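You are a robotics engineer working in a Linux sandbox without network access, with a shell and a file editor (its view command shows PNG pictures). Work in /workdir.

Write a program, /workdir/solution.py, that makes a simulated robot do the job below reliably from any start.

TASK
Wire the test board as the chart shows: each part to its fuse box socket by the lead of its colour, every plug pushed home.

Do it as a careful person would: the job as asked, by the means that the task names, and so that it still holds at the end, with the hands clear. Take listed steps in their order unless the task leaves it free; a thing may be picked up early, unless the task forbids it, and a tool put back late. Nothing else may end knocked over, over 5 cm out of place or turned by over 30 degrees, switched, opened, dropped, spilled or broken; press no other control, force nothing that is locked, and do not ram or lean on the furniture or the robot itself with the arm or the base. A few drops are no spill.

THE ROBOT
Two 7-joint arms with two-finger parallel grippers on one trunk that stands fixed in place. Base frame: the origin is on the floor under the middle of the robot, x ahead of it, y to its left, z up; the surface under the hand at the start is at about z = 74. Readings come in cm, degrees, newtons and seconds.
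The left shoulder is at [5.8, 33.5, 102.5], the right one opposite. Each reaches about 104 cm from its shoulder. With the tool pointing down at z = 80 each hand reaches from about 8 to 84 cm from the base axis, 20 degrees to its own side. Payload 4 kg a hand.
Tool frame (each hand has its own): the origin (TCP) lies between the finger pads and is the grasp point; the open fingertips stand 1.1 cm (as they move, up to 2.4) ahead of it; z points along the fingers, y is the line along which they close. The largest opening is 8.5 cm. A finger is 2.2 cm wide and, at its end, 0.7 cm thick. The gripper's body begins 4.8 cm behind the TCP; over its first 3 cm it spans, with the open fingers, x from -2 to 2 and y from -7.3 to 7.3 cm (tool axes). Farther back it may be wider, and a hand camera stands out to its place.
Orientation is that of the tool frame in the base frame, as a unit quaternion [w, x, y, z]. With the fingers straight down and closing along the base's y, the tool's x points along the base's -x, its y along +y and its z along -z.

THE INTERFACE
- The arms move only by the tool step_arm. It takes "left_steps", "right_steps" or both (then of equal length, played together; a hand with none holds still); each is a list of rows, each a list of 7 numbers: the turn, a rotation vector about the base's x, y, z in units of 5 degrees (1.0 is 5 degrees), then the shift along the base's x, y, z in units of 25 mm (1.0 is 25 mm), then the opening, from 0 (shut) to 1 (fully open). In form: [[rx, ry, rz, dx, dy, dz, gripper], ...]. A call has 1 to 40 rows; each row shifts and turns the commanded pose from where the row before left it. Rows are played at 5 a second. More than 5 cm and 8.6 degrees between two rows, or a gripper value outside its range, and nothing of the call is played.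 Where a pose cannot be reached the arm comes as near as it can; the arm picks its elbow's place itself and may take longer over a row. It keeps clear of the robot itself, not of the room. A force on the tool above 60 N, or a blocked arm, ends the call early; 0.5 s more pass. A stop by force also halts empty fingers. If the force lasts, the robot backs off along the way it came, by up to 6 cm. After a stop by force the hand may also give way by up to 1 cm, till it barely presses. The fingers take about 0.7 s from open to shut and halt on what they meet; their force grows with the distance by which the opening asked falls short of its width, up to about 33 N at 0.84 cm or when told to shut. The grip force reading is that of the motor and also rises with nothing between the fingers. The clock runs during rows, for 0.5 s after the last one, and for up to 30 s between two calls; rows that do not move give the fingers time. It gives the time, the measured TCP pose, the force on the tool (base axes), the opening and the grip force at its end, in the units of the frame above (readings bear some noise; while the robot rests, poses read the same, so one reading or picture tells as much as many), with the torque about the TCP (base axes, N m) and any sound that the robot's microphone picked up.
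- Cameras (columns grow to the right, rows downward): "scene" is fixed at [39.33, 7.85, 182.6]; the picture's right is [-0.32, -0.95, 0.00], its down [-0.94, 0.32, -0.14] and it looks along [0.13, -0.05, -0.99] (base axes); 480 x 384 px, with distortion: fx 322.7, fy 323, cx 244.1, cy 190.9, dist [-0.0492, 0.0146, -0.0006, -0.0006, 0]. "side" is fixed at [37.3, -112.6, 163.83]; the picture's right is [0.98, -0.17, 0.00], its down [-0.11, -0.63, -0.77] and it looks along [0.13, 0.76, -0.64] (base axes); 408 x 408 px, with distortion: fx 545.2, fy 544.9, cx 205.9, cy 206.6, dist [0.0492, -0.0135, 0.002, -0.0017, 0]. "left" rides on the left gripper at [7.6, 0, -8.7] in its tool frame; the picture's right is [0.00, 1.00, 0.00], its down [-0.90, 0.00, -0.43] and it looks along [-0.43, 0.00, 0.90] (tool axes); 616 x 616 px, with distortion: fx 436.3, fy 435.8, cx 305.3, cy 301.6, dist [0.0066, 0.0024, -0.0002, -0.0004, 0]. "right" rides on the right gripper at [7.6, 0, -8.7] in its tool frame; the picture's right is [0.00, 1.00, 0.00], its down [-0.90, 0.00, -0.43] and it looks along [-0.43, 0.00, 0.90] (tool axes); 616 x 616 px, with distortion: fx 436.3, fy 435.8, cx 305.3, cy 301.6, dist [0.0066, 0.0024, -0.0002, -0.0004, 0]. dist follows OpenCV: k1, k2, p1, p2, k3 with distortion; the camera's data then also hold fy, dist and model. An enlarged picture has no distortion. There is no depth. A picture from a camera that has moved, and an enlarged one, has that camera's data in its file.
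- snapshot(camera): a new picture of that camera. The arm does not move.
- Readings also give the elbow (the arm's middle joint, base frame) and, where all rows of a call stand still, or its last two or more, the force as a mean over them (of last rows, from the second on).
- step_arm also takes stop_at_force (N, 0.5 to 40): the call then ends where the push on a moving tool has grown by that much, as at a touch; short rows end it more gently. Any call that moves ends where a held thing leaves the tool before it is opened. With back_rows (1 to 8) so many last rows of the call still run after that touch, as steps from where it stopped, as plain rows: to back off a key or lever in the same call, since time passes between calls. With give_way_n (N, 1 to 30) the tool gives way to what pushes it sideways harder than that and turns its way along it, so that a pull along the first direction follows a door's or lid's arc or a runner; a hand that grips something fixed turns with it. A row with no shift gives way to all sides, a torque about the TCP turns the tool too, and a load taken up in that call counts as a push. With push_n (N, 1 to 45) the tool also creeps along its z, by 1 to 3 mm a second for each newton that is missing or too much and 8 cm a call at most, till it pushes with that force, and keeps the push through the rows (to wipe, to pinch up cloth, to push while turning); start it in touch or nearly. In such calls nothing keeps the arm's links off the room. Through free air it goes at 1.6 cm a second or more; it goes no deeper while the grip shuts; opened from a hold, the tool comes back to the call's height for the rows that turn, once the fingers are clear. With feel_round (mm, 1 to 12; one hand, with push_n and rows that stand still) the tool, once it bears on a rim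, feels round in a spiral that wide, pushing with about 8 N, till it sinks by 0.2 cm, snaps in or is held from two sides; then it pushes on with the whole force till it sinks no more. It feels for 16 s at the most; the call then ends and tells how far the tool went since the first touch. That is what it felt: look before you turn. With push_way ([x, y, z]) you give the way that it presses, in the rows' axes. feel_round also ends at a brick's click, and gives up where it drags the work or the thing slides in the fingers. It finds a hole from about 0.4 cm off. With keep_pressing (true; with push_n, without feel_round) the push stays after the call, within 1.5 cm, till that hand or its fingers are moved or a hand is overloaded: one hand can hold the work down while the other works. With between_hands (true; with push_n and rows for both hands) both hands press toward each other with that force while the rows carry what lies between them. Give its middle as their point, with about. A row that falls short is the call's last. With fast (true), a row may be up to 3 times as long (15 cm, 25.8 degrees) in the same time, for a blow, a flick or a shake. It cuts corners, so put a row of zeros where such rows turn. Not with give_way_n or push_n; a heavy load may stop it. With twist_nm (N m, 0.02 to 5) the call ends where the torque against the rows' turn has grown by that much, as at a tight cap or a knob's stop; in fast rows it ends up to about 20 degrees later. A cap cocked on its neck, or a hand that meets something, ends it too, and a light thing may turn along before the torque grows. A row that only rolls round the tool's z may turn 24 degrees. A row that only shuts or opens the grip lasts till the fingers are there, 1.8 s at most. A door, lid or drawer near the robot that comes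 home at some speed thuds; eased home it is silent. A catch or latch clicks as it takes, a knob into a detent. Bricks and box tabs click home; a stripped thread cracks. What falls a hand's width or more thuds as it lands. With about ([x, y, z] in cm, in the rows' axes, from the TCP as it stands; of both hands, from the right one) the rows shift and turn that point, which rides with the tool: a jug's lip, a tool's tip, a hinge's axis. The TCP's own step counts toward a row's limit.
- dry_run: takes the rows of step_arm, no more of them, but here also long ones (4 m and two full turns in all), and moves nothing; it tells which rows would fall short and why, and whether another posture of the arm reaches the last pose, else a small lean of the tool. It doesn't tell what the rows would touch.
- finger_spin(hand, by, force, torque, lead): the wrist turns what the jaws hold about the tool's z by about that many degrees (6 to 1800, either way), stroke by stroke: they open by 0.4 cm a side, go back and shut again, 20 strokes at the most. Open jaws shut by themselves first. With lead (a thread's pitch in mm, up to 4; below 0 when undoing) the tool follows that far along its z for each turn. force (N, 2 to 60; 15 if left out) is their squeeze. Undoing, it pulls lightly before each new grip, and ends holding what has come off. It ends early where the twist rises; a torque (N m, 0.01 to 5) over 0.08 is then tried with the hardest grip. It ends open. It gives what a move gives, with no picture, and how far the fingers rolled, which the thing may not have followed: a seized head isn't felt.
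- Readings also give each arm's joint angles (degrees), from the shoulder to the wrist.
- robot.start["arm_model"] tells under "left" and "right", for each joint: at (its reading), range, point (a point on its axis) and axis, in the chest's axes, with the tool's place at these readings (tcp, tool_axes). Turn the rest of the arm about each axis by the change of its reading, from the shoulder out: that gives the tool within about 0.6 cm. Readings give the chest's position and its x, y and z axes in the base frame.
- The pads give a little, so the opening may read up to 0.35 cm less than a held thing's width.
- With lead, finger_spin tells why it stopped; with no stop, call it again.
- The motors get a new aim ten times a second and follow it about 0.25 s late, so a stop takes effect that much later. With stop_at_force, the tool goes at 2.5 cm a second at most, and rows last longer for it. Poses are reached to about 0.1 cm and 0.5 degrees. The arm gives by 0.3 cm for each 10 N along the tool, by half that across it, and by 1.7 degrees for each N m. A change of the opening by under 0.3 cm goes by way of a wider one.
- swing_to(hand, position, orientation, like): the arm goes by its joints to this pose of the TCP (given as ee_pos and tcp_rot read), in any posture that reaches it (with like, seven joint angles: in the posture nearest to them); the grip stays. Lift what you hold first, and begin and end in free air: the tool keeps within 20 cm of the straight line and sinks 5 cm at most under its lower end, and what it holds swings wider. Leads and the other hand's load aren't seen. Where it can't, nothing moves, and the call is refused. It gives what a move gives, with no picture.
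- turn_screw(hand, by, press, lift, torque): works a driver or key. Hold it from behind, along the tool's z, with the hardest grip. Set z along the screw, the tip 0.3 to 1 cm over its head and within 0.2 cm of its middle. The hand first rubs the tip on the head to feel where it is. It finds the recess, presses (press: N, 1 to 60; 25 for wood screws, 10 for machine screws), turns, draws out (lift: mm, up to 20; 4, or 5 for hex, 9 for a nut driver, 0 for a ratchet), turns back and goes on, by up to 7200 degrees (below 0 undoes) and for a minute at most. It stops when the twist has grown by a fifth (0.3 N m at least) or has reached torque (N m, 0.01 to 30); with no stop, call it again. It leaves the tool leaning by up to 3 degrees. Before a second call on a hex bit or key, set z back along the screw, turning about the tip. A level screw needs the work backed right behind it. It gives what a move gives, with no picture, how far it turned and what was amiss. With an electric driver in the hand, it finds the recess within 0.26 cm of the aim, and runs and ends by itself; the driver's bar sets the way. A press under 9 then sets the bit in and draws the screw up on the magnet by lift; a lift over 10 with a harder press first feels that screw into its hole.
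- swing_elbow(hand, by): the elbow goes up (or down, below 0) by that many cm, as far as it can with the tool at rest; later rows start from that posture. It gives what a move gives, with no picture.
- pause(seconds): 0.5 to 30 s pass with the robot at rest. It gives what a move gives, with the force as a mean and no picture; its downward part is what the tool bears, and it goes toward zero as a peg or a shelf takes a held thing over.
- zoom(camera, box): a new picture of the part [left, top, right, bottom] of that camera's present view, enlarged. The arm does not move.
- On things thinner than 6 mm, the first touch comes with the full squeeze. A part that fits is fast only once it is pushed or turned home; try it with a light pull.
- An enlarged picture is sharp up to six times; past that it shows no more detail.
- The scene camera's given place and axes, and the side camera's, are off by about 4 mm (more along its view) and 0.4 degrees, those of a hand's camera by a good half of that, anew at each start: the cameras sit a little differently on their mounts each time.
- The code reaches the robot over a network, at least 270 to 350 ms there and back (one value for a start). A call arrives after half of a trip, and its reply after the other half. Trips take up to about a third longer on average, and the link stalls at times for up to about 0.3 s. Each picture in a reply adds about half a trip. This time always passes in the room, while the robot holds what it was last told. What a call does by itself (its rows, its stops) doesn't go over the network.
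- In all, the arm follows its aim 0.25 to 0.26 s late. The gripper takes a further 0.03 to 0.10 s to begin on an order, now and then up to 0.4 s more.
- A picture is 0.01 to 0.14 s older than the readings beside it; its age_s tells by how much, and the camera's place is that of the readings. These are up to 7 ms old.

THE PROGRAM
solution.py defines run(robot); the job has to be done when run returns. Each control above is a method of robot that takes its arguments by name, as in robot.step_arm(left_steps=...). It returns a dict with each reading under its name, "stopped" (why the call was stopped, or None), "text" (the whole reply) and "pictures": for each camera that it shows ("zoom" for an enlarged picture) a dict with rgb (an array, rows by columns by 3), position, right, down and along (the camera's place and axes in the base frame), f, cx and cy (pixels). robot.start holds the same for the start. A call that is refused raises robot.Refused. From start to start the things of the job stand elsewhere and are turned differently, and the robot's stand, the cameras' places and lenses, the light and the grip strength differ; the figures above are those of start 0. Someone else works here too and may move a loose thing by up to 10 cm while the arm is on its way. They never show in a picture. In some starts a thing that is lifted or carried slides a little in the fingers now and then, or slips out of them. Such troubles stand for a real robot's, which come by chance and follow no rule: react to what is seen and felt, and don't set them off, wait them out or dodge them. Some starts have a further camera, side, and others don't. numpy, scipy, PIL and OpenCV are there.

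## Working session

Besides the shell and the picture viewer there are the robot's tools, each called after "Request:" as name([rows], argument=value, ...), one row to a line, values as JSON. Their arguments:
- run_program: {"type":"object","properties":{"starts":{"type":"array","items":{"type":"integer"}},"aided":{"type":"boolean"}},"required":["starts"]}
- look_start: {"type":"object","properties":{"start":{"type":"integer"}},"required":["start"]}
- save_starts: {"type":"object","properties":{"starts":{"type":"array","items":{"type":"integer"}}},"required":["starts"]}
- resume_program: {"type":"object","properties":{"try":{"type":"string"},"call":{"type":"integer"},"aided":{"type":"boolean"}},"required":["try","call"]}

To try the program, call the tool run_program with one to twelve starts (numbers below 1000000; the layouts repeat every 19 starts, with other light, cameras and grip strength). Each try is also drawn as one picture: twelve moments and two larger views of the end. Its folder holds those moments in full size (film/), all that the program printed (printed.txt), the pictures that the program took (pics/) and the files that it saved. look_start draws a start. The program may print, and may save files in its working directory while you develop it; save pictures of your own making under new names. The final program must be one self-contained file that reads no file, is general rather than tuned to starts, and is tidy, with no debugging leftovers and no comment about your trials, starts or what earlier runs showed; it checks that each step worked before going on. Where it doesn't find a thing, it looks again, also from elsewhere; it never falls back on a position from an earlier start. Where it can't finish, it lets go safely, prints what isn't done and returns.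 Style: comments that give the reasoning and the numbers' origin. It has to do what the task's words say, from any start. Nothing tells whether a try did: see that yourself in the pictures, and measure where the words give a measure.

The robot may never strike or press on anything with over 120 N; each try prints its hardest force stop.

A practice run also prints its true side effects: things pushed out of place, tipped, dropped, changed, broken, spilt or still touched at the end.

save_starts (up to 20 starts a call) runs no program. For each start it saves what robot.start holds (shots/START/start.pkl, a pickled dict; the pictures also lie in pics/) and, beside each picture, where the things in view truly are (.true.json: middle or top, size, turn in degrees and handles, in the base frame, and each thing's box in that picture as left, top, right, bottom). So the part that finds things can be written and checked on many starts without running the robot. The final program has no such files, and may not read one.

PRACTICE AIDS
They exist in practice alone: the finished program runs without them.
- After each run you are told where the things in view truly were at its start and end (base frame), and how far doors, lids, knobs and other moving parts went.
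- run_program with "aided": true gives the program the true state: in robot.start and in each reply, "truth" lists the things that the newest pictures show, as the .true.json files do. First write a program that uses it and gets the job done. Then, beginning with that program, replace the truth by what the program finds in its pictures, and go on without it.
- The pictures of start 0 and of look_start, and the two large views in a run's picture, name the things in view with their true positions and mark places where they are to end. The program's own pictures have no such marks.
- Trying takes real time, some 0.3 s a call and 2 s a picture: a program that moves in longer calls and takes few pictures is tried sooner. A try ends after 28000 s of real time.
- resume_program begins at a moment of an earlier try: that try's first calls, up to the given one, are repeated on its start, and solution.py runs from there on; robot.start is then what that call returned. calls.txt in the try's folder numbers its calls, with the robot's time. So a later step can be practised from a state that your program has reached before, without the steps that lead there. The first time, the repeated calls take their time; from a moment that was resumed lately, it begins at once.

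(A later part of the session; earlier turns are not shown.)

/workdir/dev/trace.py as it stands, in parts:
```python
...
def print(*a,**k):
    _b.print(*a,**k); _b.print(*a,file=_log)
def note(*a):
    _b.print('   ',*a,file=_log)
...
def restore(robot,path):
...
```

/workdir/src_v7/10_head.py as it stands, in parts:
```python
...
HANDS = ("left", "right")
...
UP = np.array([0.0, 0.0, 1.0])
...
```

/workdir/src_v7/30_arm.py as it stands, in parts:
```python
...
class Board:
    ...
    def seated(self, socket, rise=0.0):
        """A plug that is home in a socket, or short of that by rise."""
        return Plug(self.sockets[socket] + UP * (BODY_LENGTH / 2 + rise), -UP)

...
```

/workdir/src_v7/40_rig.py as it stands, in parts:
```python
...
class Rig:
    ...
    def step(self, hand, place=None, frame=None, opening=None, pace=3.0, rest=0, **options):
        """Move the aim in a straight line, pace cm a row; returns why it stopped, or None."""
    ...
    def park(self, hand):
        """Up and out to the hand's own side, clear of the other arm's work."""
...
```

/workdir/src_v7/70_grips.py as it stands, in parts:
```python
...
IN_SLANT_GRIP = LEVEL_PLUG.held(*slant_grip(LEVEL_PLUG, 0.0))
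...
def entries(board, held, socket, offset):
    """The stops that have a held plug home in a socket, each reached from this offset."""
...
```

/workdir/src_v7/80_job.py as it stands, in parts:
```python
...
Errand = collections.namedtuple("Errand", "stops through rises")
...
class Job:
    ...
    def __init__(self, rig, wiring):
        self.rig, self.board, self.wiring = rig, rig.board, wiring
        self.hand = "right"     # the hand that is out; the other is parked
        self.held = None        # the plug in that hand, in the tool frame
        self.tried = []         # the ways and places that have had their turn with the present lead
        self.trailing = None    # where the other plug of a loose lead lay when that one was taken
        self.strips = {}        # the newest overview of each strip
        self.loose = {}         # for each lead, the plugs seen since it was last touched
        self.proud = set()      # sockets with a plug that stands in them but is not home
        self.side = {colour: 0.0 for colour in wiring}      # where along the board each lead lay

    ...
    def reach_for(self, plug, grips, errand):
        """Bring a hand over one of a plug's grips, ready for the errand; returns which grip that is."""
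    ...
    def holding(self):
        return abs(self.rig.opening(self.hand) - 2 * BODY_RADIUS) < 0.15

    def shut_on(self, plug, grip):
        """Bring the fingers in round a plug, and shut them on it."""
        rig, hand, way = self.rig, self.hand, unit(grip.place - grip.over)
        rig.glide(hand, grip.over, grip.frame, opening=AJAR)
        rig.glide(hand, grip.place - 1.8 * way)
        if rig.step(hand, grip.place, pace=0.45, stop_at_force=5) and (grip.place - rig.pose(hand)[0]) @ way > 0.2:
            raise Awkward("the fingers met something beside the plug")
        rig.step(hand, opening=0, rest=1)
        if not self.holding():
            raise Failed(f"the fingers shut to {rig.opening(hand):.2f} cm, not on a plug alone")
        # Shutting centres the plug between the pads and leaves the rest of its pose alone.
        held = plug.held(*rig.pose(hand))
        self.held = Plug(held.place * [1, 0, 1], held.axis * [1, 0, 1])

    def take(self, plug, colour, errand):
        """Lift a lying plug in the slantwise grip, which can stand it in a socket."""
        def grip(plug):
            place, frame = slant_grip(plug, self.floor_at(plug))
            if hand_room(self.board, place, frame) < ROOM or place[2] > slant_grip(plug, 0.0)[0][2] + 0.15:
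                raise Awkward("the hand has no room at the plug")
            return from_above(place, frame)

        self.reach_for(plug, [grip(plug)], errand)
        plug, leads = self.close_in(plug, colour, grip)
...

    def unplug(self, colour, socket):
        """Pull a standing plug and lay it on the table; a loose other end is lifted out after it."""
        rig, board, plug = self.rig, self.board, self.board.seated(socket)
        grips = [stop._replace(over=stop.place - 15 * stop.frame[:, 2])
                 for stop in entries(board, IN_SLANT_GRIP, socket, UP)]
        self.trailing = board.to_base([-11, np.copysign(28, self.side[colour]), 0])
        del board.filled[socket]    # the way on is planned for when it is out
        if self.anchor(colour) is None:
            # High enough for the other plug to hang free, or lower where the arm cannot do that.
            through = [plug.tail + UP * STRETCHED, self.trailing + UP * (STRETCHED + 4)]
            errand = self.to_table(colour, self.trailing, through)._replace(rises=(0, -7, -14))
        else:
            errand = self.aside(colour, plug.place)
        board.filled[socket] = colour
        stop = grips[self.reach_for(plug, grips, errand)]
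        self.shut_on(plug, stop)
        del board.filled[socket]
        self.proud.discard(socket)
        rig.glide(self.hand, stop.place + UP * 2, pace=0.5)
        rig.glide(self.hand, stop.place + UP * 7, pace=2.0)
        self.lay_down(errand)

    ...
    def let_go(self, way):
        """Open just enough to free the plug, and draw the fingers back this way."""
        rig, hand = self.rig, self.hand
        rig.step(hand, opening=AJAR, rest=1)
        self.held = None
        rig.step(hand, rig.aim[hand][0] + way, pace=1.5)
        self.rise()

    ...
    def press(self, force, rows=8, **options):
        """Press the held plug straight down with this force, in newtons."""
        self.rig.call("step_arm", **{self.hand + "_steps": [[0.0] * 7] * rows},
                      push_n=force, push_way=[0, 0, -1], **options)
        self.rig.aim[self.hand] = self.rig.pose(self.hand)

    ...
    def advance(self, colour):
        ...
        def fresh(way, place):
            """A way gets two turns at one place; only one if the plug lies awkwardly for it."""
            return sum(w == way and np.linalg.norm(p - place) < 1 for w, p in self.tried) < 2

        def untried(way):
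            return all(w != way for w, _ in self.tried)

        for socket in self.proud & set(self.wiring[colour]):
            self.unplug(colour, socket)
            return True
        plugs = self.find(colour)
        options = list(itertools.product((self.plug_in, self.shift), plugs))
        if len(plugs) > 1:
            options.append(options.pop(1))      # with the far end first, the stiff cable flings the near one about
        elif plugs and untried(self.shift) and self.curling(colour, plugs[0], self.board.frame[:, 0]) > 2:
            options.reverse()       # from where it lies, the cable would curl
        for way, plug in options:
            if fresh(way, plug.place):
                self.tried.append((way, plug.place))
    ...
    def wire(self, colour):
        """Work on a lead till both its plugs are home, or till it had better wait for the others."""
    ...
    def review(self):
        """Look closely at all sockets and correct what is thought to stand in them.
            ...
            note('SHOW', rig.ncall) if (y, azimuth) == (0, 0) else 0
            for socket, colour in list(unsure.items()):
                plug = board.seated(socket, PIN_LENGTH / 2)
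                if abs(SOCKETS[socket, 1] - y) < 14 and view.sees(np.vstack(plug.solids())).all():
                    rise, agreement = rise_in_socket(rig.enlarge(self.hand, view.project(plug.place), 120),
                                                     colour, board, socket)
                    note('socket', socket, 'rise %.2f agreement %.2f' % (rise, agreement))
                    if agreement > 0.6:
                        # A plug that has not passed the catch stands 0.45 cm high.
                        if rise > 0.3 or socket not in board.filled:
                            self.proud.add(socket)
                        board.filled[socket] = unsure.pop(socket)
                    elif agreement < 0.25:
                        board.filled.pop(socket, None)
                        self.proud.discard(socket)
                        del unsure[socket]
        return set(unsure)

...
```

View /tmp/a.png

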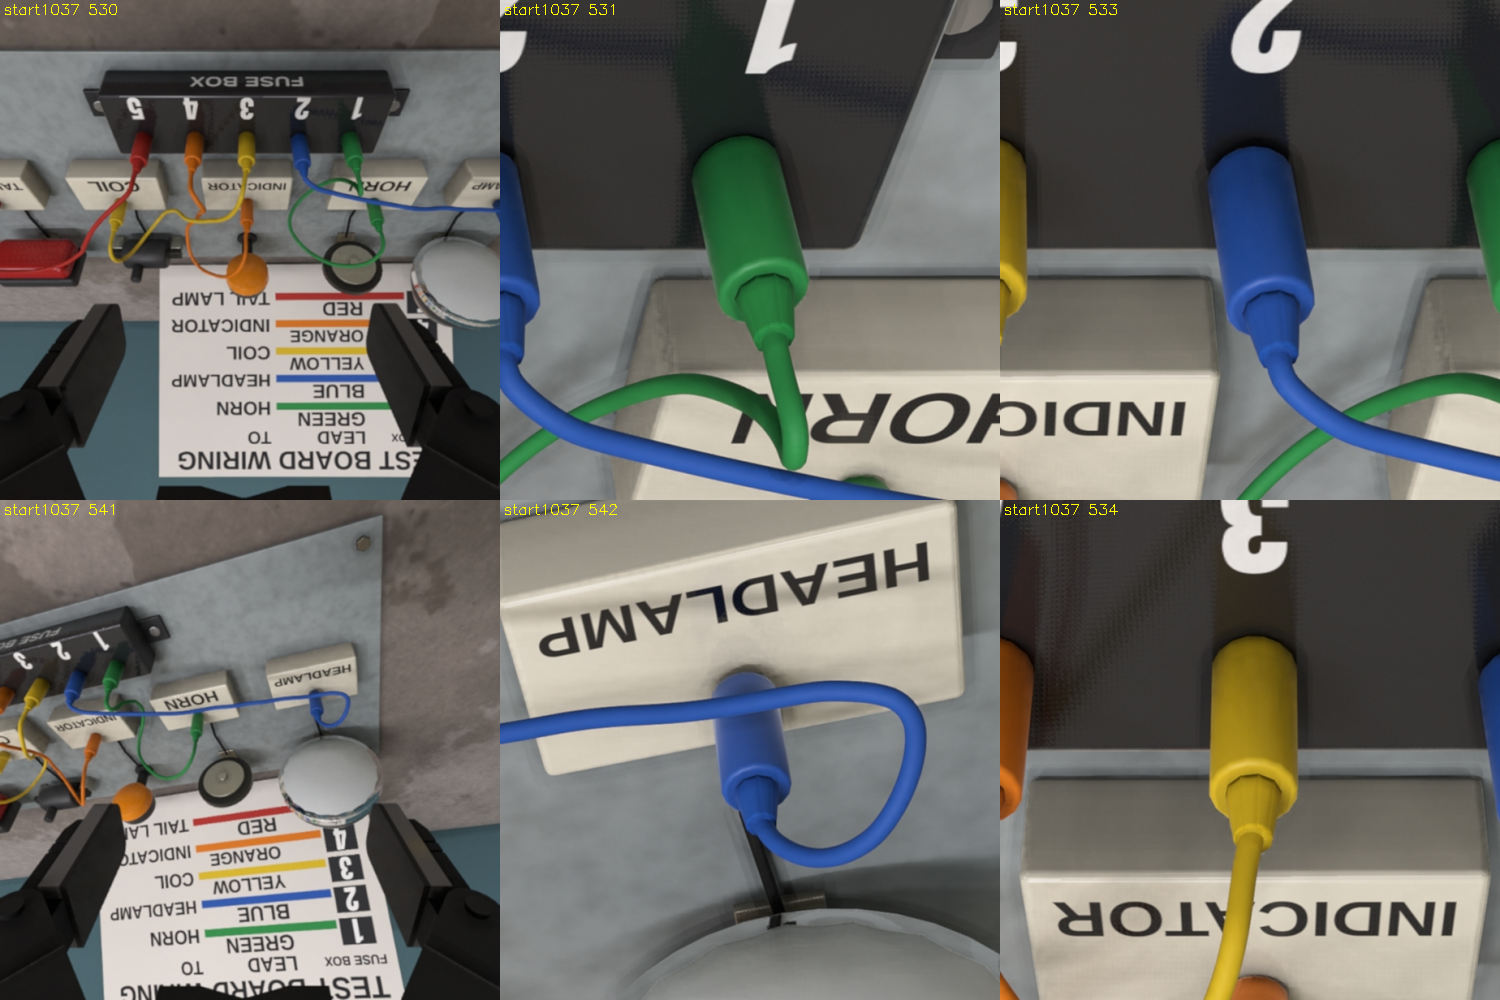

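```bash
cd /workdir; python3 - <<'EOF'
def sub(p,*pairs):
    s=open(p).read()
    for a,b in pairs:
        assert s.count(a)==1,(p,a,s.count(a))
        s=s.replace(a,b)
    open(p,'w').write(s)
sub('src/80_job.py',
('''        self.side = {colour''','''        self.pressed = collections.Counter()    # how often the plug in each socket was pressed in again
        self.side = {colour'''),
('''    def unplug(self, colour, socket):
''','''    def grips_at(self, socket):
        """The stops for gripping a standing plug, each reached along the fingers."""
        return [stop._replace(over=stop.place - 15 * stop.frame[:, 2])
                for stop in entries(self.board, IN_SLANT_GRIP, socket, UP)]

    def unplug(self, colour, socket):
'''),
('''        rig, board, plug = self.rig, self.board, self.board.seated(socket)
        grips = [stop._replace(over=stop.place - 15 * stop.frame[:, 2])
                 for stop in entries(board, IN_SLANT_GRIP, socket, UP)]
''','''        rig, board, plug, grips = self.rig, self.board, self.board.seated(socket), self.grips_at(socket)
'''),
('''        rig.step(hand, opening=0, rest=1)
        if self.holding():
            self.press(15)
        self.let_go(-7 * frame[:, 2])
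''','''        rig.step(hand, opening=0, rest=1)
        if self.holding():
            self.press(15)
        self.let_go(-7 * frame[:, 2])

    def press_again(self, socket):
        """Push down a plug that a tug on its cable has drawn up in its socket."""
        self.proud.discard(socket)      # the next review tells whether it has worked
        self.pressed[socket] += 1
        plug, grips = self.board.seated(socket), self.grips_at(socket)
        stop = grips[self.reach_for(plug, grips, Errand(lambda held: grips, [], (0,)))]
        self.shut_on(plug, stop._replace(place=stop.place + UP * 0.2))
        self.held = None
        self.press(16)
        self.let_go(stop.over - stop.place)
'''),
('''            self.unplug(colour, socket)
            return True
        plugs = self.find''','''            if self.pressed[socket] < 2:
                self.press_again(socket)
            else:
                self.unplug(colour, socket)
            return True
        plugs = self.find'''),
('''                        # A plug that has not passed the catch stands 0.45 cm high.
                        if rise > 0.3 or socket not in board.filled:
''','''                        # The rise is seen to about 0.05 cm. A plug that has not passed the catch
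                        # stands 0.45 cm high; only that is worth taking it out again for.
                        if rise > (0.08 if self.pressed[socket] < 2 else 0.3) or socket not in board.filled:
'''))
EOF
cat > dev/e7.py <<'EOF'
import traceback
def run(robot):
    try:
        job,_=restore(robot,CK); job.tried=[]; job.pressed=collections.Counter()
        job.review(); print('proud',job.proud)
        job.proud|=set(FORCE)
        for c in job.wiring: job.wire(c)
        job.review(); print('proud',job.proud)
        for h in HANDS: job.rig.park(h)
    except Exception as e:
        note(traceback.format_exc()); print('CRASH',repr(e)[:200])
EOF
echo "CK='/workdir/runs/021_start1037/ck526.pkl'; FORCE=range(10)" > /tmp/p.py; dev/build.sh dev/trace.py dev/e7.py /tmp/p.py; sed -n 526,527p runs/021_start1037/calls.txt; grep -n "#526 " runs/021_start1037/trace.txt | cut -c1-100
```

```text
526 1084.5 s step_arm
527 1086.8 s swing_to
619:       #526 t=1084.5 step_  L [51.48, -10.88, 92.92] J [6, 50, -67, 100, 86, 44, 115] w 8.47 F [
```

```bash
cd /workdir; ls; ls src dev; cat dev/e7.py; cat /tmp/p.py; tail -30 solution.py
```

```text
__pycache__
dev
pics
runs
shots
solution.py
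src
src_v1
src_v2
src_v3
src_v4
src_v5
src_v6
src_v7
start0
v
dev:
base.py
brief.sh
build.sh
cam.py
e1.py
e2.py
e3.py
e4.py
e5.py
e6.py
e7.py
final.sh
kin.py
load.py
mont.py
show.py
trace.py

src:
10_head.py
20_view.py
30_arm.py
40_rig.py
50_survey.py
60_leads.py
70_grips.py
80_job.py
import traceback
def run(robot):
    try:
        job,_=restore(robot,CK); job.tried=[]; job.pressed=collections.Counter()
        job.review(); print('proud',job.proud)
        job.proud|=set(FORCE)
        for c in job.wiring: job.wire(c)
        job.review(); print('proud',job.proud)
        for h in HANDS: job.rig.park(h)
    except Exception as e:
        note(traceback.format_exc()); print('CRASH',repr(e)[:200])
CK='/workdir/runs/021_start1037/ck526.pkl'; FORCE=range(10)
            c=globals()[o[0][1:]]; x=c.__new__(c); x.__dict__=build(o[1]); return x
        if isinstance(o,dict): return {k:build(v) for k,v in o.items()}
        if isinstance(o,list): return [build(v) for v in o]
        return o
    j,start,what=_pickle.load(open(path,'rb')); job=build(j); job.board=job.rig.board
    job.rig.state={**job.rig.state,**robot.start}; robot.start=start; job.rig.robot=robot
    return job,what
def truth_of(job,colour,plug=None):
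    rig=job.rig; tr=rig.state.get('truth')
    if not tr: return ''
    tr=tr['things'] if isinstance(tr,dict) else tr
    ts=[t for t in tr if t['name']==colour+' bullet plug']
    if not ts: return 'no truth'
    pose=rig.pose(job.hand); mine=plug or job.held.carried(*pose)
    t=min(ts,key=lambda t:np.linalg.norm(t['centre']-mine.place)); d=t['centre']-mine.place-0.07*mine.axis
    if plug is None:
        y=pose[1][:,1]; d=np.array([d@mine.axis,d@y,d@np.cross(mine.axis,y)])
    return f"TRUE-mine {d} tilt {t.get('tilt')} mine {np.degrees(np.arccos(abs(mine.axis[2]))):.0f}"
import traceback
def run(robot):
    try:
        job,_=restore(robot,CK); job.tried=[]; job.pressed=collections.Counter()
        job.review(); print('proud',job.proud)
        job.proud|=set(FORCE)
        for c in job.wiring: job.wire(c)
        job.review(); print('proud',job.proud)
        for h in HANDS: job.rig.park(h)
    except Exception as e:
        note(traceback.format_exc()); print('CRASH',repr(e)[:200])
CK='/workdir/runs/021_start1037/ck526.pkl'; FORCE=range(10)
```

Request:
resume_program(try="021_start1037", call=526)

```text
start 1037: the program ran to its end; ended at 1511 s after 172 calls; force stops 0; side effects: none; picture: runs/022_start1037/film.png
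truly, at the start (base frame, cm): blue lead middle [35.8, 31.7, 74.4]; blue bullet plug middle [42.1, 47.6, 74.6], turned 159.0 degrees; blue bullet plug middle [32.7, 15.3, 74.6], turned 0.0 degrees; green lead middle [37.5, -10.6, 74.3]; green bullet plug middle [38.6, 6.5, 74.6], turned -3.0 degrees; green bullet plug middle [36.3, -27.8, 74.6], turned 175.0 degrees; orange lead middle [26.0, 26.2, 74.3]; orange bullet plug middle [25.4, 43.3, 74.6], turned -178.0 degrees; orange bullet plug middle [26.8, 9.0, 74.6], turned 3.0 degrees; yellow lead middle [36.2, 33.7, 74.3]; yellow bullet plug middle [36.6, 50.7, 74.6], turned 166.0 degrees; yellow bullet plug middle [40.0, 17.1, 74.6], turned 19.0 degrees; red lead middle [29.4, -13.4, 74.3]; red bullet plug middle [30.6, 3.7, 74.6], turned -4.0 degrees; red bullet plug middle [28.0, -30.6, 74.6], turned 175.0 degrees
truly, at the end (base frame, cm): blue lead middle [51.6, 27.2, 80.8]; blue bullet plug middle [55.5, 35.0, 78.3], turned 155.0 degrees; blue bullet plug middle [46.9, 14.1, 78.9], turned -134.0 degrees; green lead middle [54.2, 17.9, 80.2]; green bullet plug middle [46.9, 18.0, 78.9], turned 85.0 degrees; green bullet plug middle [55.5, 22.5, 78.3], turned 25.0 degrees; orange lead middle [55.4, 6.3, 81.5]; orange bullet plug middle [55.5, 10.0, 78.3], turned 23.0 degrees; orange bullet plug middle [46.9, 6.0, 78.9], turned -128.0 degrees; yellow lead middle [54.6, 2.8, 80.6]; yellow bullet plug middle [55.5, -2.5, 78.3], turned 41.0 degrees; yellow bullet plug middle [46.9, 10.0, 78.9], turned -172.0 degrees; red lead middle [54.4, -6.0, 80.6]; red bullet plug middle [46.9, 2.0, 78.9], turned 6.0 degrees; red bullet plug middle [55.5, -15.1, 78.3], turned 46.0 degrees
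proud {1, 5}
proud set()
```

```bash
cd /workdir; cat src/80_job.py
```

```text
# ---------------------------------------------------------------- the job

ASIDE = 4.5         # for the looks from both sides: as far as the plug stays between the open fingers
HOVER = 0.45        # the pin's tip over the socket's top before the push
GATE = 9.0          # in front of the fuse row, where no cable arches: a lead's first plug comes down here
DRAWN_UP = 19.0     # over a lead's standing plug; the rest of the cable goes in bends
STRIPS = (36, 11, -11, -36)     # an overview shows 25 cm to either side of these
CURL = np.radians(285)      # twisted by nearly a whole turn, a cable throws a loop round the pin
SKEW = 0.3          # by so much the cable may turn a plug that is let go

# Where a held plug is to go: stops(held) gives the stops to choose from. The way there
# leads through the points in through, and may be raised by any of the rises.
Errand = collections.namedtuple("Errand", "stops through rises")
FREE, TIED = (0, 5, 10, 15), (0, 2)     # the rises for a loose lead, and with its other end plugged in


class Job:
    """Plugs the leads in one by one, and keeps track of what lies and stands where."""

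    def __init__(self, rig, wiring):
        self.rig, self.board, self.wiring = rig, rig.board, wiring
        self.hand = "right"     # the hand that is out; the other is parked
        self.held = None        # the plug in that hand, in the tool frame
        self.tried = []         # the ways and places that have had their turn with the present lead
        self.trailing = None    # where the other plug of a loose lead lay when that one was taken
        self.strips = {}        # the newest overview of each strip
        self.loose = {}         # for each lead, the plugs seen since it was last touched
        self.proud = set()      # sockets with a plug that stands in them but is not home
        self.pressed = collections.Counter()    # how often the plug in each socket was pressed in again
        self.side = {colour: 0.0 for colour in wiring}      # where along the board each lead lay

    def use(self, hand):
        self.rig.park(OTHER[hand])
        self.hand = hand

    def empty(self, colour):
        return [socket for socket in self.wiring[colour] if socket not in self.board.filled]

    def anchor(self, colour, but=None):
        """Where the cable leaves the lead's standing plug, or None."""
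        return next((self.board.seated(socket).tail for socket in self.wiring[colour]
                     if socket in self.board.filled and socket != but), None)

    # -- finding

    def overview(self, y):
        """A new picture from above of a strip of the table in front of the parts."""
        target = self.board.to_base([-12, y, 0.0])
        if target[1] * SIDE[self.hand] < -14:
            self.use(OTHER[self.hand])
        outward = 30 * np.sign(target[1] - 33 * SIDE[self.hand])
        self.strips[y] = self.rig.look_from(self.hand, target, [(38, 0, 5), (36, 0, -5), (34, 0, 20),
                                                                (34, outward, 10), (34, 2 * outward, 25)])
        return self.strips[y]

    def add_plugs(self, view, colour):
        known = self.loose.setdefault(colour, [])
        known += [plug for plug in spot_plugs(view, colour, self.board)
                  if all(np.linalg.norm(plug.place - other.place) > 1.5 for other in known)]
        if known:
            self.side[colour] = np.mean([self.board.to_board(plug.place)[1] for plug in known])

    def scan(self):
        """Look over the whole table, from the side of the hand that is out."""
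        self.loose = {}
        for y in np.multiply(STRIPS, SIDE[self.hand]):
            view = self.overview(y)
            for colour in self.wiring:
                self.add_plugs(view, colour)

    def find(self, colour):
        """A lead's loose plugs; unless they are known, looks for them, first where the lead was.

        The one nearer to the fuse box comes first: carrying it there only draws
        the rest of the lead along itself, and leaves the other plug out in the open.
        """
        if not self.loose.get(colour):
            for y in sorted(STRIPS, key=lambda y: abs(y - self.side[colour])):
                if len(self.loose.get(colour, [])) < len(self.empty(colour)):
                    self.add_plugs(self.overview(y), colour)
        fuse = self.board.sockets[self.wiring[colour][0]]
        return sorted(self.loose.pop(colour), key=lambda plug: np.linalg.norm(plug.place - fuse))

    def order(self):
        """The order of the leads that has least in each one's way, on the table and on the board."""
        leads = LeadMap(self.strips.values(), self.board)
        above = {colour: leads.lying_on(colour) for colour in self.wiring}
        middle = {colour: np.array([leads.XS @ mask.sum(1), leads.YS @ mask.sum(0)]) / max(mask.sum(), 1)
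                  for colour, mask in leads.masks.items()}

        @functools.lru_cache(None)
        def hindrance(colour, waiting):
            board = Board(*self.board.origin, self.board.yaw)
            board.filled = {k: c for c, pair in self.wiring.items() if c not in waiting for k in pair}
            # A lead on top would be carried along; one nearer to the board only gets this one laid across it.
            cost = 20 * len(above[colour] & waiting) + 1.5 * sum(
                middle[c][0] > middle[colour][0] and abs(middle[c][1] - middle[colour][1]) < 25 for c in waiting)
            for socket in self.wiring[colour]:
                cost += min((stop.cost for stop in entries(board, IN_SLANT_GRIP, socket, UP)), default=50)
                board.filled[socket] = colour
            return cost

        return min(itertools.permutations(self.wiring),
                   key=lambda order: sum(hindrance(c, frozenset(order[i:])) for i, c in enumerate(order)))

    # -- where a plug can go

    def floor_at(self, plug):
        """The highest of what lies under a plug and under the fingertips beside it."""
        across = unit(np.cross(UP, plug.axis))
        return self.board.floor(plug.place + np.outer([-2.1, -1, 0, 1, 2.1], across)).max()

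    def curling(self, colour, plug, pointing):
        """What it costs that plugging in this lying plug twists its cable; 2 at the limit CURL."""
        anchor, socket = self.anchor(colour), self.board.sockets[self.empty(colour)[0]]
        return 0.0 if anchor is None else max(0.0, 2 + 2.5 * (twist(anchor, plug, socket, pointing) - CURL))

    def to_socket(self, colour, plug):
        """To its socket, for a plug that lies like this.

        A lead's first plug comes in low from the front, which pushes other cables
        aside and leaves its other plug out on the table. The second is drawn up over
        the first, so that the slack hangs clear of the other plugs on the way across.
        """
        def stops(held):
            return [stop._replace(cost=stop.cost + self.curling(colour, plug, stop.frame[:, 2]))
                    for stop in entries(self.board, held, socket, offset)]

        socket, anchor = self.empty(colour)[0], self.anchor(colour)
        if anchor is None:
            offset = self.board.frame @ [-GATE, 0, PIN_LENGTH + 1.5]
            return Errand(stops, [], FREE)
        span = np.linalg.norm((anchor - self.board.sockets[socket])[:2])
        offset = UP * np.clip(np.sqrt(max(TETHER ** 2 - span ** 2, 0)) - 2, 7, DRAWN_UP)
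        return Errand(stops, [anchor + UP * DRAWN_UP], TIED)

    def to_table(self, colour, pivot, through):
        """To a free place on the table from which the lead can be plugged in.

        The stiff cable would turn the plug unless it runs straight back to the
        pivot: the lead's standing plug, or its loose one, which is drawn along.
        """
        board, tied = self.board, self.anchor(colour) is not None
        leads = LeadMap(self.strips.values(), board)
        lying = [other for other in self.wiring if other != colour and self.empty(other)]
        fuse, spots = board.sockets[self.wiring[colour][0]], []
        radii = (22, 24.5, 27) if tied else STRETCHED + np.arange(1, 18, 4)
        for angle, radius in itertools.product(np.radians(np.arange(0, 360, 4)), radii):
            laid = Plug(np.r_[pivot[:2], board.origin[2] + BODY_RADIUS] + radius * heading(angle), heading(angle))
            ends = [laid] if tied else [laid, Plug(laid.place - STRETCHED * laid.axis, -laid.axis)]
            plug = min(ends, key=lambda plug: np.linalg.norm(plug.place - fuse))     # the next to be taken
            x, y, _ = board.to_board([laid.place, plug.place]).T
            if x.min() < TABLE_AREA[0] + 3 or x.max() > PLATE[0] - 3 or np.abs(y).max() > 48:
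                continue
            free = min(leads.room(lying, board.to_board([p.place + s * p.axis for s in (-1, 0, 1)])).min()
                       for p in (laid, plug))
            # The hand needs room, and an arm an easy posture, even if the plug comes to lie askew.
            skewed = [from_above(*slant_grip(Plug(plug.place, turn(UP, off) @ plug.axis), 0.0))
                      for off in (-SKEW, SKEW)]
            room = min(hand_room(board, grip.place, grip.frame) for grip in skewed)
            strain = np.mean([min(postures_over(arm, [grip])[:, 1].min(initial=8) for arm in self.rig.arms.values())
                              for grip in skewed])
            novelty = min((np.linalg.norm(laid.place - place) for _, place in self.tried), default=np.inf)
            cost = (4 * max(0.0, 2.6 - free) + max(0.0, 4 - free) + 6 * max(0.0, 1.2 - room)
                    + 0.6 * max(0.0, 8 - novelty) + strain)
            spots.append((cost + self.curling(colour, plug, board.frame[:, 0]), cost, laid, plug))
        good = []
        for _, cost, laid, plug in sorted(spots, key=lambda spot: spot[0])[:24]:
            if len(good) < 8:
                ways = self.ways(plug, [from_above(*slant_grip(plug, 0.0))], self.to_socket(colour, plug))
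                good += [(cost + way[0], laid) for way in itertools.islice(ways, 1)]
        note('spots', [(round(float(c), 1), board.to_board(p.place)[:2]) for c, p in good[:3]])
        return Errand(lambda held: [from_above(*pose_to_lay(held, laid), cost) for cost, laid in good],
                      through, TIED if tied else FREE)

    def aside(self, colour, place):
        """To the table, for a plug that is at this place."""
        anchor, over_board = self.anchor(colour), self.board.to_board(place)[0] > PLATE[0]
        if anchor is not None:
            return self.to_table(colour, anchor, [anchor + UP * DRAWN_UP] if over_board else [])
        behind = (self.trailing - place) * [1, 1, 0]
        return self.to_table(colour, place + unit(behind) * min(np.linalg.norm(behind), STRETCHED), [])

    def plan(self, hand, start, errand, stops, goals, **setting):
        """The way from a posture to over one of the stops, and that stop; or None."""
        for row in goals[np.argsort(goals[:, 1] + travel(start, goals[:, 2:]))[:10]]:
            way = self.rig.route(hand, start, row[2:], errand.rises, errand.through, **setting)
            if way is not None:
                return way, stops[int(row[0])]
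        return None

    def carry(self, errand):
        """Bring the held plug over its goal; returns the stop that it is to go in to."""
        rig, hand, stops = self.rig, self.hand, errand.stops(self.held)
        plan = self.plan(hand, rig.joints(hand), errand, stops, postures_over(rig.arms[hand], stops))
        if plan is None:
            raise Failed("there is no clear way for the plug")
        way, stop = plan
        rig.follow(hand, way, (stop.over, stop.frame))
        return stop

    # -- taking a plug

    def ways(self, plug, grips, errand):
        """The ways to take a plug by one of these stops and go on with the errand, easiest first.

        Each is (cost, hand, which stop, posture over it).
        """
        rig, choices = self.rig, []
        for which, grip in enumerate(grips):
            stops = errand.stops(plug.held(grip.place, grip.frame))
            for hand, arm in rig.arms.items():
                starts = postures_over(arm, [grip])
                goals = postures_over(arm, stops) if len(starts) else []
                if len(goals):
                    cost = (starts[:, 1] + 0.3 * (hand != self.hand)
                            + (goals[:, 1] + travel(starts[:, None, 2:], goals[:, 2:])).min(1))
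                    choices += [(cost[i], hand, which, starts[i, 2:], stops, goals) for i in np.argsort(cost)[:12:2]]
        turns = collections.Counter()
        for cost, hand, which, q, stops, goals in sorted(choices, key=lambda choice: choice[0]):
            turns[hand] += 1
            if turns[hand] > 8:
                continue
            arm, grip = rig.arms[hand], grips[which]
            links = arm_spheres(arm, arm.settle(q[None], grip.place, grip.frame))
            if (self.board.clearance(links).min() > 6 and rig.room_along(hand, q[None], later=True)[0] > 1
                    and self.plan(hand, q, errand, stops, goals, later=True)):
                yield cost, hand, which, q

    def reach_for(self, plug, grips, errand):
        """Bring a hand over one of a plug's grips, ready for the errand; returns which grip that is."""
        for _, hand, which, q in self.ways(plug, grips, errand):
            self.use(hand)
            note('reach', hand, round(_, 2), np.degrees(q).round())
            with contextlib.suppress(Failed):
                self.rig.go(hand, grips[which].over, grips[which].frame, like=q)
                return which
        raise Awkward("no arm has room to take the plug")

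    def look_again(self, plug, colour):
        """A new picture, and the plug as it shows there; fails if it has gone or been turned."""
        view = self.rig.look(self.hand)
        for now in spot_plugs(view, colour, self.board):
            if np.linalg.norm(now.place - plug.place) < 4 and now.axis @ plug.axis > 0.9:
                return view, now
        raise Failed("the plug is no longer where it was seen")

    def close_in(self, plug, colour, grip):
        """Measure a plug from over the stop grip(plug); returns it and the leads round it.

        Looks from both sides tell how high it lies and how far its cable lifts its tail.
        """
        middle, plug = self.look_again(plug, colour)
        _, frame, over, _ = grip(plug)
        views = [middle]
        for side in (ASIDE, -ASIDE):
            stand = over + side * frame[:, 1]
            if hand_room(self.board, stand, frame) < 3:
                stand += UP * 5
            self.rig.step(self.hand, stand, frame)
            views.append(self.rig.look(self.hand))
        floor = self.board.floor(plug.place)
        plug, agreement = fit_plug(views, colour, plug, floor)
        note('plug', self.board.to_board(plug.place), plug.axis, 'over floor %.2f agreement %.2f' % (plug.place[2] - floor, agreement), truth_of(self, colour, plug))
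        if agreement < 0.6:
< truncated lines 266-321 >
...lf.reach_for(plug, list(grips.values()), errand)]
        plug, _ = self.close_in(plug, colour, lambda plug: grip(plug, sense))
        stop = grip(plug, sense)
        self.shut_on(plug, stop)
        self.rig.glide(self.hand, stop.over, pace=2.0)
        self.lay_down(errand)

    def grips_at(self, socket):
        """The stops for gripping a standing plug, each reached along the fingers."""
        return [stop._replace(over=stop.place - 15 * stop.frame[:, 2])
                for stop in entries(self.board, IN_SLANT_GRIP, socket, UP)]

    def unplug(self, colour, socket):
        """Pull a standing plug and lay it on the table; a loose other end is lifted out after it."""
        rig, board, plug, grips = self.rig, self.board, self.board.seated(socket), self.grips_at(socket)
        self.trailing = board.to_base([-11, np.copysign(28, self.side[colour]), 0])
        del board.filled[socket]    # the way on is planned for when it is out
        if self.anchor(colour) is None:
            # High enough for the other plug to hang free, or lower where the arm cannot do that.
            through = [plug.tail + UP * STRETCHED, self.trailing + UP * (STRETCHED + 4)]
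            errand = self.to_table(colour, self.trailing, through)._replace(rises=(0, -7, -14))
        else:
            errand = self.aside(colour, plug.place)
        board.filled[socket] = colour
        stop = grips[self.reach_for(plug, grips, errand)]
        self.shut_on(plug, stop)
        del board.filled[socket]
        self.proud.discard(socket)
        rig.glide(self.hand, stop.place + UP * 2, pace=0.5)
        rig.glide(self.hand, stop.place + UP * 7, pace=2.0)
        self.lay_down(errand)

    # -- putting a plug down

    def let_go(self, way):
        """Open just enough to free the plug, and draw the fingers back this way."""
        rig, hand = self.rig, self.hand
        rig.step(hand, opening=AJAR, rest=1)
        self.held = None
        rig.step(hand, rig.aim[hand][0] + way, pace=1.5)
        self.rise()

    def rise(self):
        rig, hand = self.rig, self.hand
        place = rig.aim[hand][0]
        rig.step(hand, place + UP * max(0.0, self.board.origin[2] + 20 - place[2]))
        rig.step(hand, opening=FULL_OPEN)

    def lay_down(self, errand):
        place = self.carry(errand).place
        self.rig.glide(self.hand, place + UP * 1.5, pace=2.0)
        self.rig.step(self.hand, place + UP * 0.05, pace=0.45, stop_at_force=4)
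        self.let_go(UP * 3)

    # -- pushing a plug home

    def close_up(self):
        """An enlarged picture of the held plug and of what lies just ahead of its pin."""
        if not self.holding():
            raise Failed("the plug has left the fingers")
        picture = self.rig.robot.start["pictures"][self.hand]
        x, y, z = CAMERA_AXES @ (self.held.place + self.held.axis * 0.5 - CAMERA_AT)
        return self.rig.enlarge(self.hand, np.array([x, y]) / z * picture["f"] + [picture["cx"], picture["cy"]], 240)

    def check_hold(self, colour):
        """See that the plug is still between the pads, and near enough to where it was gripped."""
        slide, agreement = slide_in_hand(self.close_up(), colour, self.held)
        note('in hand %.2f %.2f' % (slide, agreement), truth_of(self, colour))
        if agreement > 0.6 and abs(slide) > FACE_GAP - 0.1:
            self.held = Plug(self.held.place + slide * self.held.axis, self.held.axis)
            raise Failed("the plug has slid in the fingers")

    def clear_socket(self, socket, home, frame):
        """Get cables out from under the hovering plug; returns whether none shows there any more.

        Coming down anew beside the socket sheds a cable that the plug has pressed
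        down, and a low round of the pin rakes away one that lies there.
        """
        def clear():
            view = self.close_up()
            area = cable_over(view, self.board.sockets[socket], self.held.carried(*view.tool))
            note('cable %.2f' % area, 'SHOW %d' % rig.ncall if area > 0.03 else '')
            return area < 0.1

        def beside(angle, most):
            """A place of the tool off to one side, as far out as the hand has room."""
            places = home + UP * (PIN_LENGTH + 0.12) + np.arange(0, most, 0.2)[:, None] * heading(angle)
            return [places[0], *itertools.takewhile(
                lambda place: hand_room(self.board, place, frame, socket) > ROOM, places)][-1]

        rig, hand = self.rig, self.hand
        for angle in np.arctan2(frame[1, 2], frame[0, 2]) + np.radians([180, 90, 270]):
            if clear():
                return True
            stand = beside(angle, 3.1)
            for place in (home + UP * 9, stand + UP * 8, stand + UP * 0.6):
                rig.glide(hand, place)
            for around in angle + np.radians(np.arange(0, 361, 60)):
                if rig.step(hand, beside(around, 1.7), pace=0.45, stop_at_force=8):
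                    break
            rig.glide(hand, home + UP * (PIN_LENGTH + HOVER))
        return clear()

    def press(self, force, rows=8, **options):
        """Press the held plug straight down with this force, in newtons."""
        self.rig.call("step_arm", **{self.hand + "_steps": [[0.0] * 7] * rows},
                      push_n=force, push_way=[0, 0, -1], **options)
        self.rig.aim[self.hand] = self.rig.pose(self.hand)

    def push_home(self, colour, socket, stop):
        """Push the held plug home from over its stop."""
        rig, hand, home, frame = self.rig, self.hand, stop.place, stop.frame
        hover = home + UP * (PIN_LENGTH + HOVER)
        down = np.r_[stop.over[:2], hover[2]]
        rig.glide(hand, down + UP, pace=2.0)
        self.check_hold(colour)
        rig.glide(hand, down)
        rig.glide(hand, hover, pace=0.5, stop_at_force=10)
        clear = self.clear_socket(socket, home, frame)
        # The socket's catch takes about 11 N to pass, and more under a side load.
        snaps = rig.heard.count("snap")
        self.press(14, rows=3, feel_round=4)
        note('tip', rig.pose(hand)[0] - home)
        if rig.heard.count("snap") == snaps and clear and rig.pose(hand)[0][2] < home[2] + 0.65:
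            self.press(20)
        if rig.heard.count("snap") == snaps:
            rig.step(hand, home + UP * 7, pace=1.5)
            raise Failed("the plug did not snap home")
        self.board.filled[socket] = colour
        # A plug that went in askew rights itself when let go; a second press then seats it fully.
        self.held = None
        rig.glide(hand, opening=AJAR, rest=1)
        rig.glide(hand, tool_pose(IN_SLANT_GRIP, self.board.seated(socket), frame[:, 1])[0] + UP * 0.1)
        rig.step(hand, opening=0, rest=1)
        if self.holding():
            self.press(15)
        self.let_go(-7 * frame[:, 2])

    def press_again(self, socket):
        """Push down a plug that a tug on its cable has drawn up in its socket."""
        self.proud.discard(socket)      # the next review tells whether it has worked
        self.pressed[socket] += 1
        plug, grips = self.board.seated(socket), self.grips_at(socket)
        stop = grips[self.reach_for(plug, grips, Errand(lambda held: grips, [], (0,)))]
        self.shut_on(plug, stop._replace(place=stop.place + UP * 0.2))
        self.held = None
        self.press(16)
        self.let_go(stop.over - stop.place)

    def plug_in(self, plug, colour):
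        errand = self.to_socket(colour, plug)
        self.take(plug, colour, errand)
        self.check_hold(colour)
        self.push_home(colour, self.empty(colour)[0], self.carry(errand))
        # The other plug starts afresh, but a lead is taken out again only once.
        self.tried = [(way, place) for way, place in self.tried if way == self.unplug]

    # -- one lead, and all of them

    def advance(self, colour):
        """Plug in one end of a lead or, if it lies badly for that, lay it better.

        Returns False if nothing is left to try.
        """
        def fresh(way, place):
            """A way gets two turns at one place; only one if the plug lies awkwardly for it."""
            return sum(w == way and np.linalg.norm(p - place) < 1 for w, p in self.tried) < 2

        def untried(way):
            return all(w != way for w, _ in self.tried)

        for socket in self.proud & set(self.wiring[colour]):
            if self.pressed[socket] < 2:
                self.press_again(socket)
            else:
                self.unplug(colour, socket)
            return True
        plugs = self.find(colour)
        options = list(itertools.product((self.plug_in, self.shift), plugs))
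        if len(plugs) > 1:
            options.append(options.pop(1))      # with the far end first, the stiff cable flings the near one about
        elif plugs and untried(self.shift) and self.curling(colour, plugs[0], self.board.frame[:, 0]) > 2:
            options.reverse()       # from where it lies, the cable would curl
        for way, plug in options:
            if fresh(way, plug.place):
                self.tried.append((way, plug.place))
                self.trailing = next((other.place for other in plugs if other is not plug),
                                     plug.place - STRETCHED * plug.axis)
                try:
                    way(plug, colour)
                    return True
                except Awkward as trouble:
                    print(f"{colour} lead: {trouble}")
                    self.tried.append((way, plug.place))
                    self.rise()
        # A loose end that cannot be seen or taken comes out with the end that is plugged in.
        for socket in set(self.wiring[colour]) & set(self.board.filled):
            if untried(self.unplug):
                self.tried.append((self.unplug, self.board.sockets[socket]))
                self.unplug(colour, socket)
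                return True
        return False

    def recover(self, colour):
        """After a failed step: lay down what is still held, never on the board, and get the hand clear."""
        rig, hand = self.rig, self.hand
        if self.held is not None and self.holding():
            place = rig.pose(hand)[0]
            rig.step(hand, place + UP * max(0.0, self.board.origin[2] + 13 - place[2]))
            try:
                return self.lay_down(self.aside(colour, place))
            except Failed as trouble:
                print(f"{colour} lead: {trouble}")
            place, anchor = rig.pose(hand)[0], self.anchor(colour)
            front = self.board.to_base([-17, self.board.to_board(place if anchor is None else anchor)[1], 2])
            rig.step(hand, np.r_[front[:2], max(place[2], self.board.origin[2] + 15)], pace=1.5)
            rig.step(hand, front, pace=0.5, stop_at_force=4)
        self.let_go(UP * 3)

    def done(self, colour):
        return all(socket in self.board.filled and socket not in self.proud for socket in self.wiring[colour])

    def wire(self, colour):
        """Work on a lead till both its plugs are home, or till it had better wait for the others."""
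        self.tried = []
        for _ in range(10):
            if self.done(colour):
                return
            checkpoint(self, colour)
            pops = self.rig.heard.count("pop")
            try:
                if not self.advance(colour):
                    return
            except Failed as trouble:
                print(f"{colour} lead: {trouble}")
                self.recover(colour)
            if self.rig.heard.count("pop") > pops:    # some plug has come out
                self.review()

    def review(self):
        """Look closely at all sockets and correct what is thought to stand in them.

        Returns the sockets that no look showed clearly.
        """
        rig, board = self.rig, self.board
        unsure = {socket: colour for colour, pair in self.wiring.items() for socket in pair}
        for y, azimuth in ((0, 0), (19, 0), (-19, 0), (-8, 35), (8, -35), (22, -30), (-22, 30)):
            if not any(abs(SOCKETS[socket, 1] - y) < 14 for socket in unsure):
                continue
            target = board.to_base([5, y, 4])
            try:
                if target[1] * SIDE[self.hand] < -10 or azimuth * SIDE[self.hand] > 0:
                    self.use(OTHER[self.hand])
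                view = rig.look_from(self.hand, target, [(32, azimuth, 48), (34, azimuth - 15 * SIDE[self.hand], 40)])
            except Failed:
                continue
            note('SHOW', rig.ncall) if (y, azimuth) == (0, 0) else 0
            for socket, colour in list(unsure.items()):
                plug = board.seated(socket, PIN_LENGTH / 2)
                if abs(SOCKETS[socket, 1] - y) < 14 and view.sees(np.vstack(plug.solids())).all():
                    rise, agreement = rise_in_socket(rig.enlarge(self.hand, view.project(plug.place), 120),
                                                     colour, board, socket)
                    note('socket', socket, 'rise %.2f agreement %.2f' % (rise, agreement))
                    if agreement > 0.6:
                        # The rise is seen to about 0.05 cm. A plug that has not passed the catch
                        # stands 0.45 cm high; only that is worth taking it out again for.
                        if rise > (0.08 if self.pressed[socket] < 2 else 0.3) or socket not in board.filled:
                            self.proud.add(socket)
                        board.filled[socket] = unsure.pop(socket)
                    elif agreement < 0.25:
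                        board.filled.pop(socket, None)
                        self.proud.discard(socket)
                        del unsure[socket]
        return set(unsure)

    def work(self):
        """Wire all leads; those that had to wait or have come loose get further rounds."""
        self.scan()
        order = self.order()
        print("wiring in the order", ", ".join(order))
        for _ in range(4):
            for colour in order:
                self.wire(colour)
            checkpoint(self, 'end')
            unseen = self.review()
            if all(self.done(colour) for colour in order):
                break
            self.scan()
        for socket in unseen & set(self.board.filled):
            print(f"a {self.board.filled[socket]} plug snapped home, but no picture confirms it")


def run(robot):
    rig, job = Rig(robot), None
    for _ in range(3):      # a failure outside one lead's work starts the looking anew
        try:
            job = job or Job(rig, survey(rig))
            job.work()
            break
        except Failed as trouble:
            print(trouble)
    for hand in HANDS:
        try:
            rig.step(hand, opening=FULL_OPEN)
            rig.park(hand)
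        except Failed as trouble:
            print(trouble)
    missing = [colour for colour in HUES if job is None or not job.done(colour)]
    print(f"not wired: {', '.join(missing)}" if missing else "all five leads are wired")
```

```bash
cd /workdir; dev/brief.sh 022_start1037 80; cat runs/022_start1037/printed.txt; sed -n 262,325p src/80_job.py
```

```text
SHOW 530 | proud {1, 5} | 
ck 547 green | left 4.48 | 
ck 560 green | left 12.2 | 
ck 572 blue | right 9.22 | 
ck 585 blue | left 0.3 | 
ck 598 yellow | right 10.76 | 
ck 610 yellow | right 7.78 | 
ck 623 orange | left 7.49 | 
ck 638 orange | left 14.84 | 
ck 651 red | left 0.06 | 
ck 663 red | right 2.3 | SHOW 680 | proud set() | 
proud {1, 5}
proud set()
        floor = self.board.floor(plug.place)
        plug, agreement = fit_plug(views, colour, plug, floor)
        note('plug', self.board.to_board(plug.place), plug.axis, 'over floor %.2f agreement %.2f' % (plug.place[2] - floor, agreement), truth_of(self, colour, plug))
        if agreement < 0.6:
            raise Failed("the plug moved between two looks")
        return plug, LeadMap([middle], self.board)

    def holding(self):
        return abs(self.rig.opening(self.hand) - 2 * BODY_RADIUS) < 0.15

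    def shut_on(self, plug, grip):
        """Bring the fingers in round a plug, and shut them on it."""
        rig, hand, way = self.rig, self.hand, unit(grip.place - grip.over)
        rig.glide(hand, grip.over, grip.frame, opening=AJAR)
        rig.glide(hand, grip.place - 1.8 * way)
        if rig.step(hand, grip.place, pace=0.45, stop_at_force=5) and (grip.place - rig.pose(hand)[0]) @ way > 0.2:
            raise Awkward("the fingers met something beside the plug")
        rig.step(hand, opening=0, rest=1)
        if not self.holding():
            raise Failed(f"the fingers shut to {rig.opening(hand):.2f} cm, not on a plug alone")
        # Shutting centres the plug between the pads and leaves the rest of its pose alone.
        held = plug.held(*rig.pose(hand))
        self.held = Plug(held.place * [1, 0, 1], held.axis * [1, 0, 1])

    def take(self, plug, colour, errand):
        """Lift a lying plug in the slantwise grip, which can stand it in a socket."""
        def grip(plug):
            place, frame = slant_grip(plug, self.floor_at(plug))
            if hand_room(self.board, place, frame) < ROOM or place[2] > slant_grip(plug, 0.0)[0][2] + 0.15:
                raise Awkward("the hand has no room at the plug")
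            return from_above(place, frame)

        self.reach_for(plug, [grip(plug)], errand)
        plug, leads = self.close_in(plug, colour, grip)
        stop = grip(plug)
        if not -0.55 < plug.axis[2] < 0.12:
            raise Awkward("the plug lies too steeply")
        if leads.in_the_way(stop.place, stop.frame, AJAR, colour, BODY_RADIUS + 0.35) > 0.05:
            raise Awkward("a cable lies too close to the plug")
        self.shut_on(plug, stop)
        self.rig.glide(self.hand, stop.over, pace=2.0)

    def shift(self, plug, colour):
        """Pinch a plug from above, which needs less room, and lay it in a free place."""
        def grip(plug, sense):
            # The tips stay over any cable beside the plug, yet under the plug's widest part.
            tips = max(self.floor_at(plug) + 0.1, plug.place[2] - 0.25)
            place, frame = upright_grip(plug, tips, sense)
            if tips > plug.place[2] or hand_room(self.board, place, frame) < ROOM:
                raise Awkward("the fingers have no room at the plug")
            return from_above(place, frame)

        grips = {}
        for sense in (1, -1):
            with contextlib.suppress(Awkward):
                grips[sense] = grip(plug, sense)
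        if not grips:
            raise Awkward("the fingers have no room at the plug")
        errand = self.aside(colour, plug.place)
        sense = list(grips)[self.reach_for(plug, list(grips.values()), errand)]
        plug, _ = self.close_in(plug, colour, lambda plug: grip(plug, sense))
        stop = grip(plug, sense)
        self.shut_on(plug, stop)
        self.rig.glide(self.hand, stop.over, pace=2.0)
```

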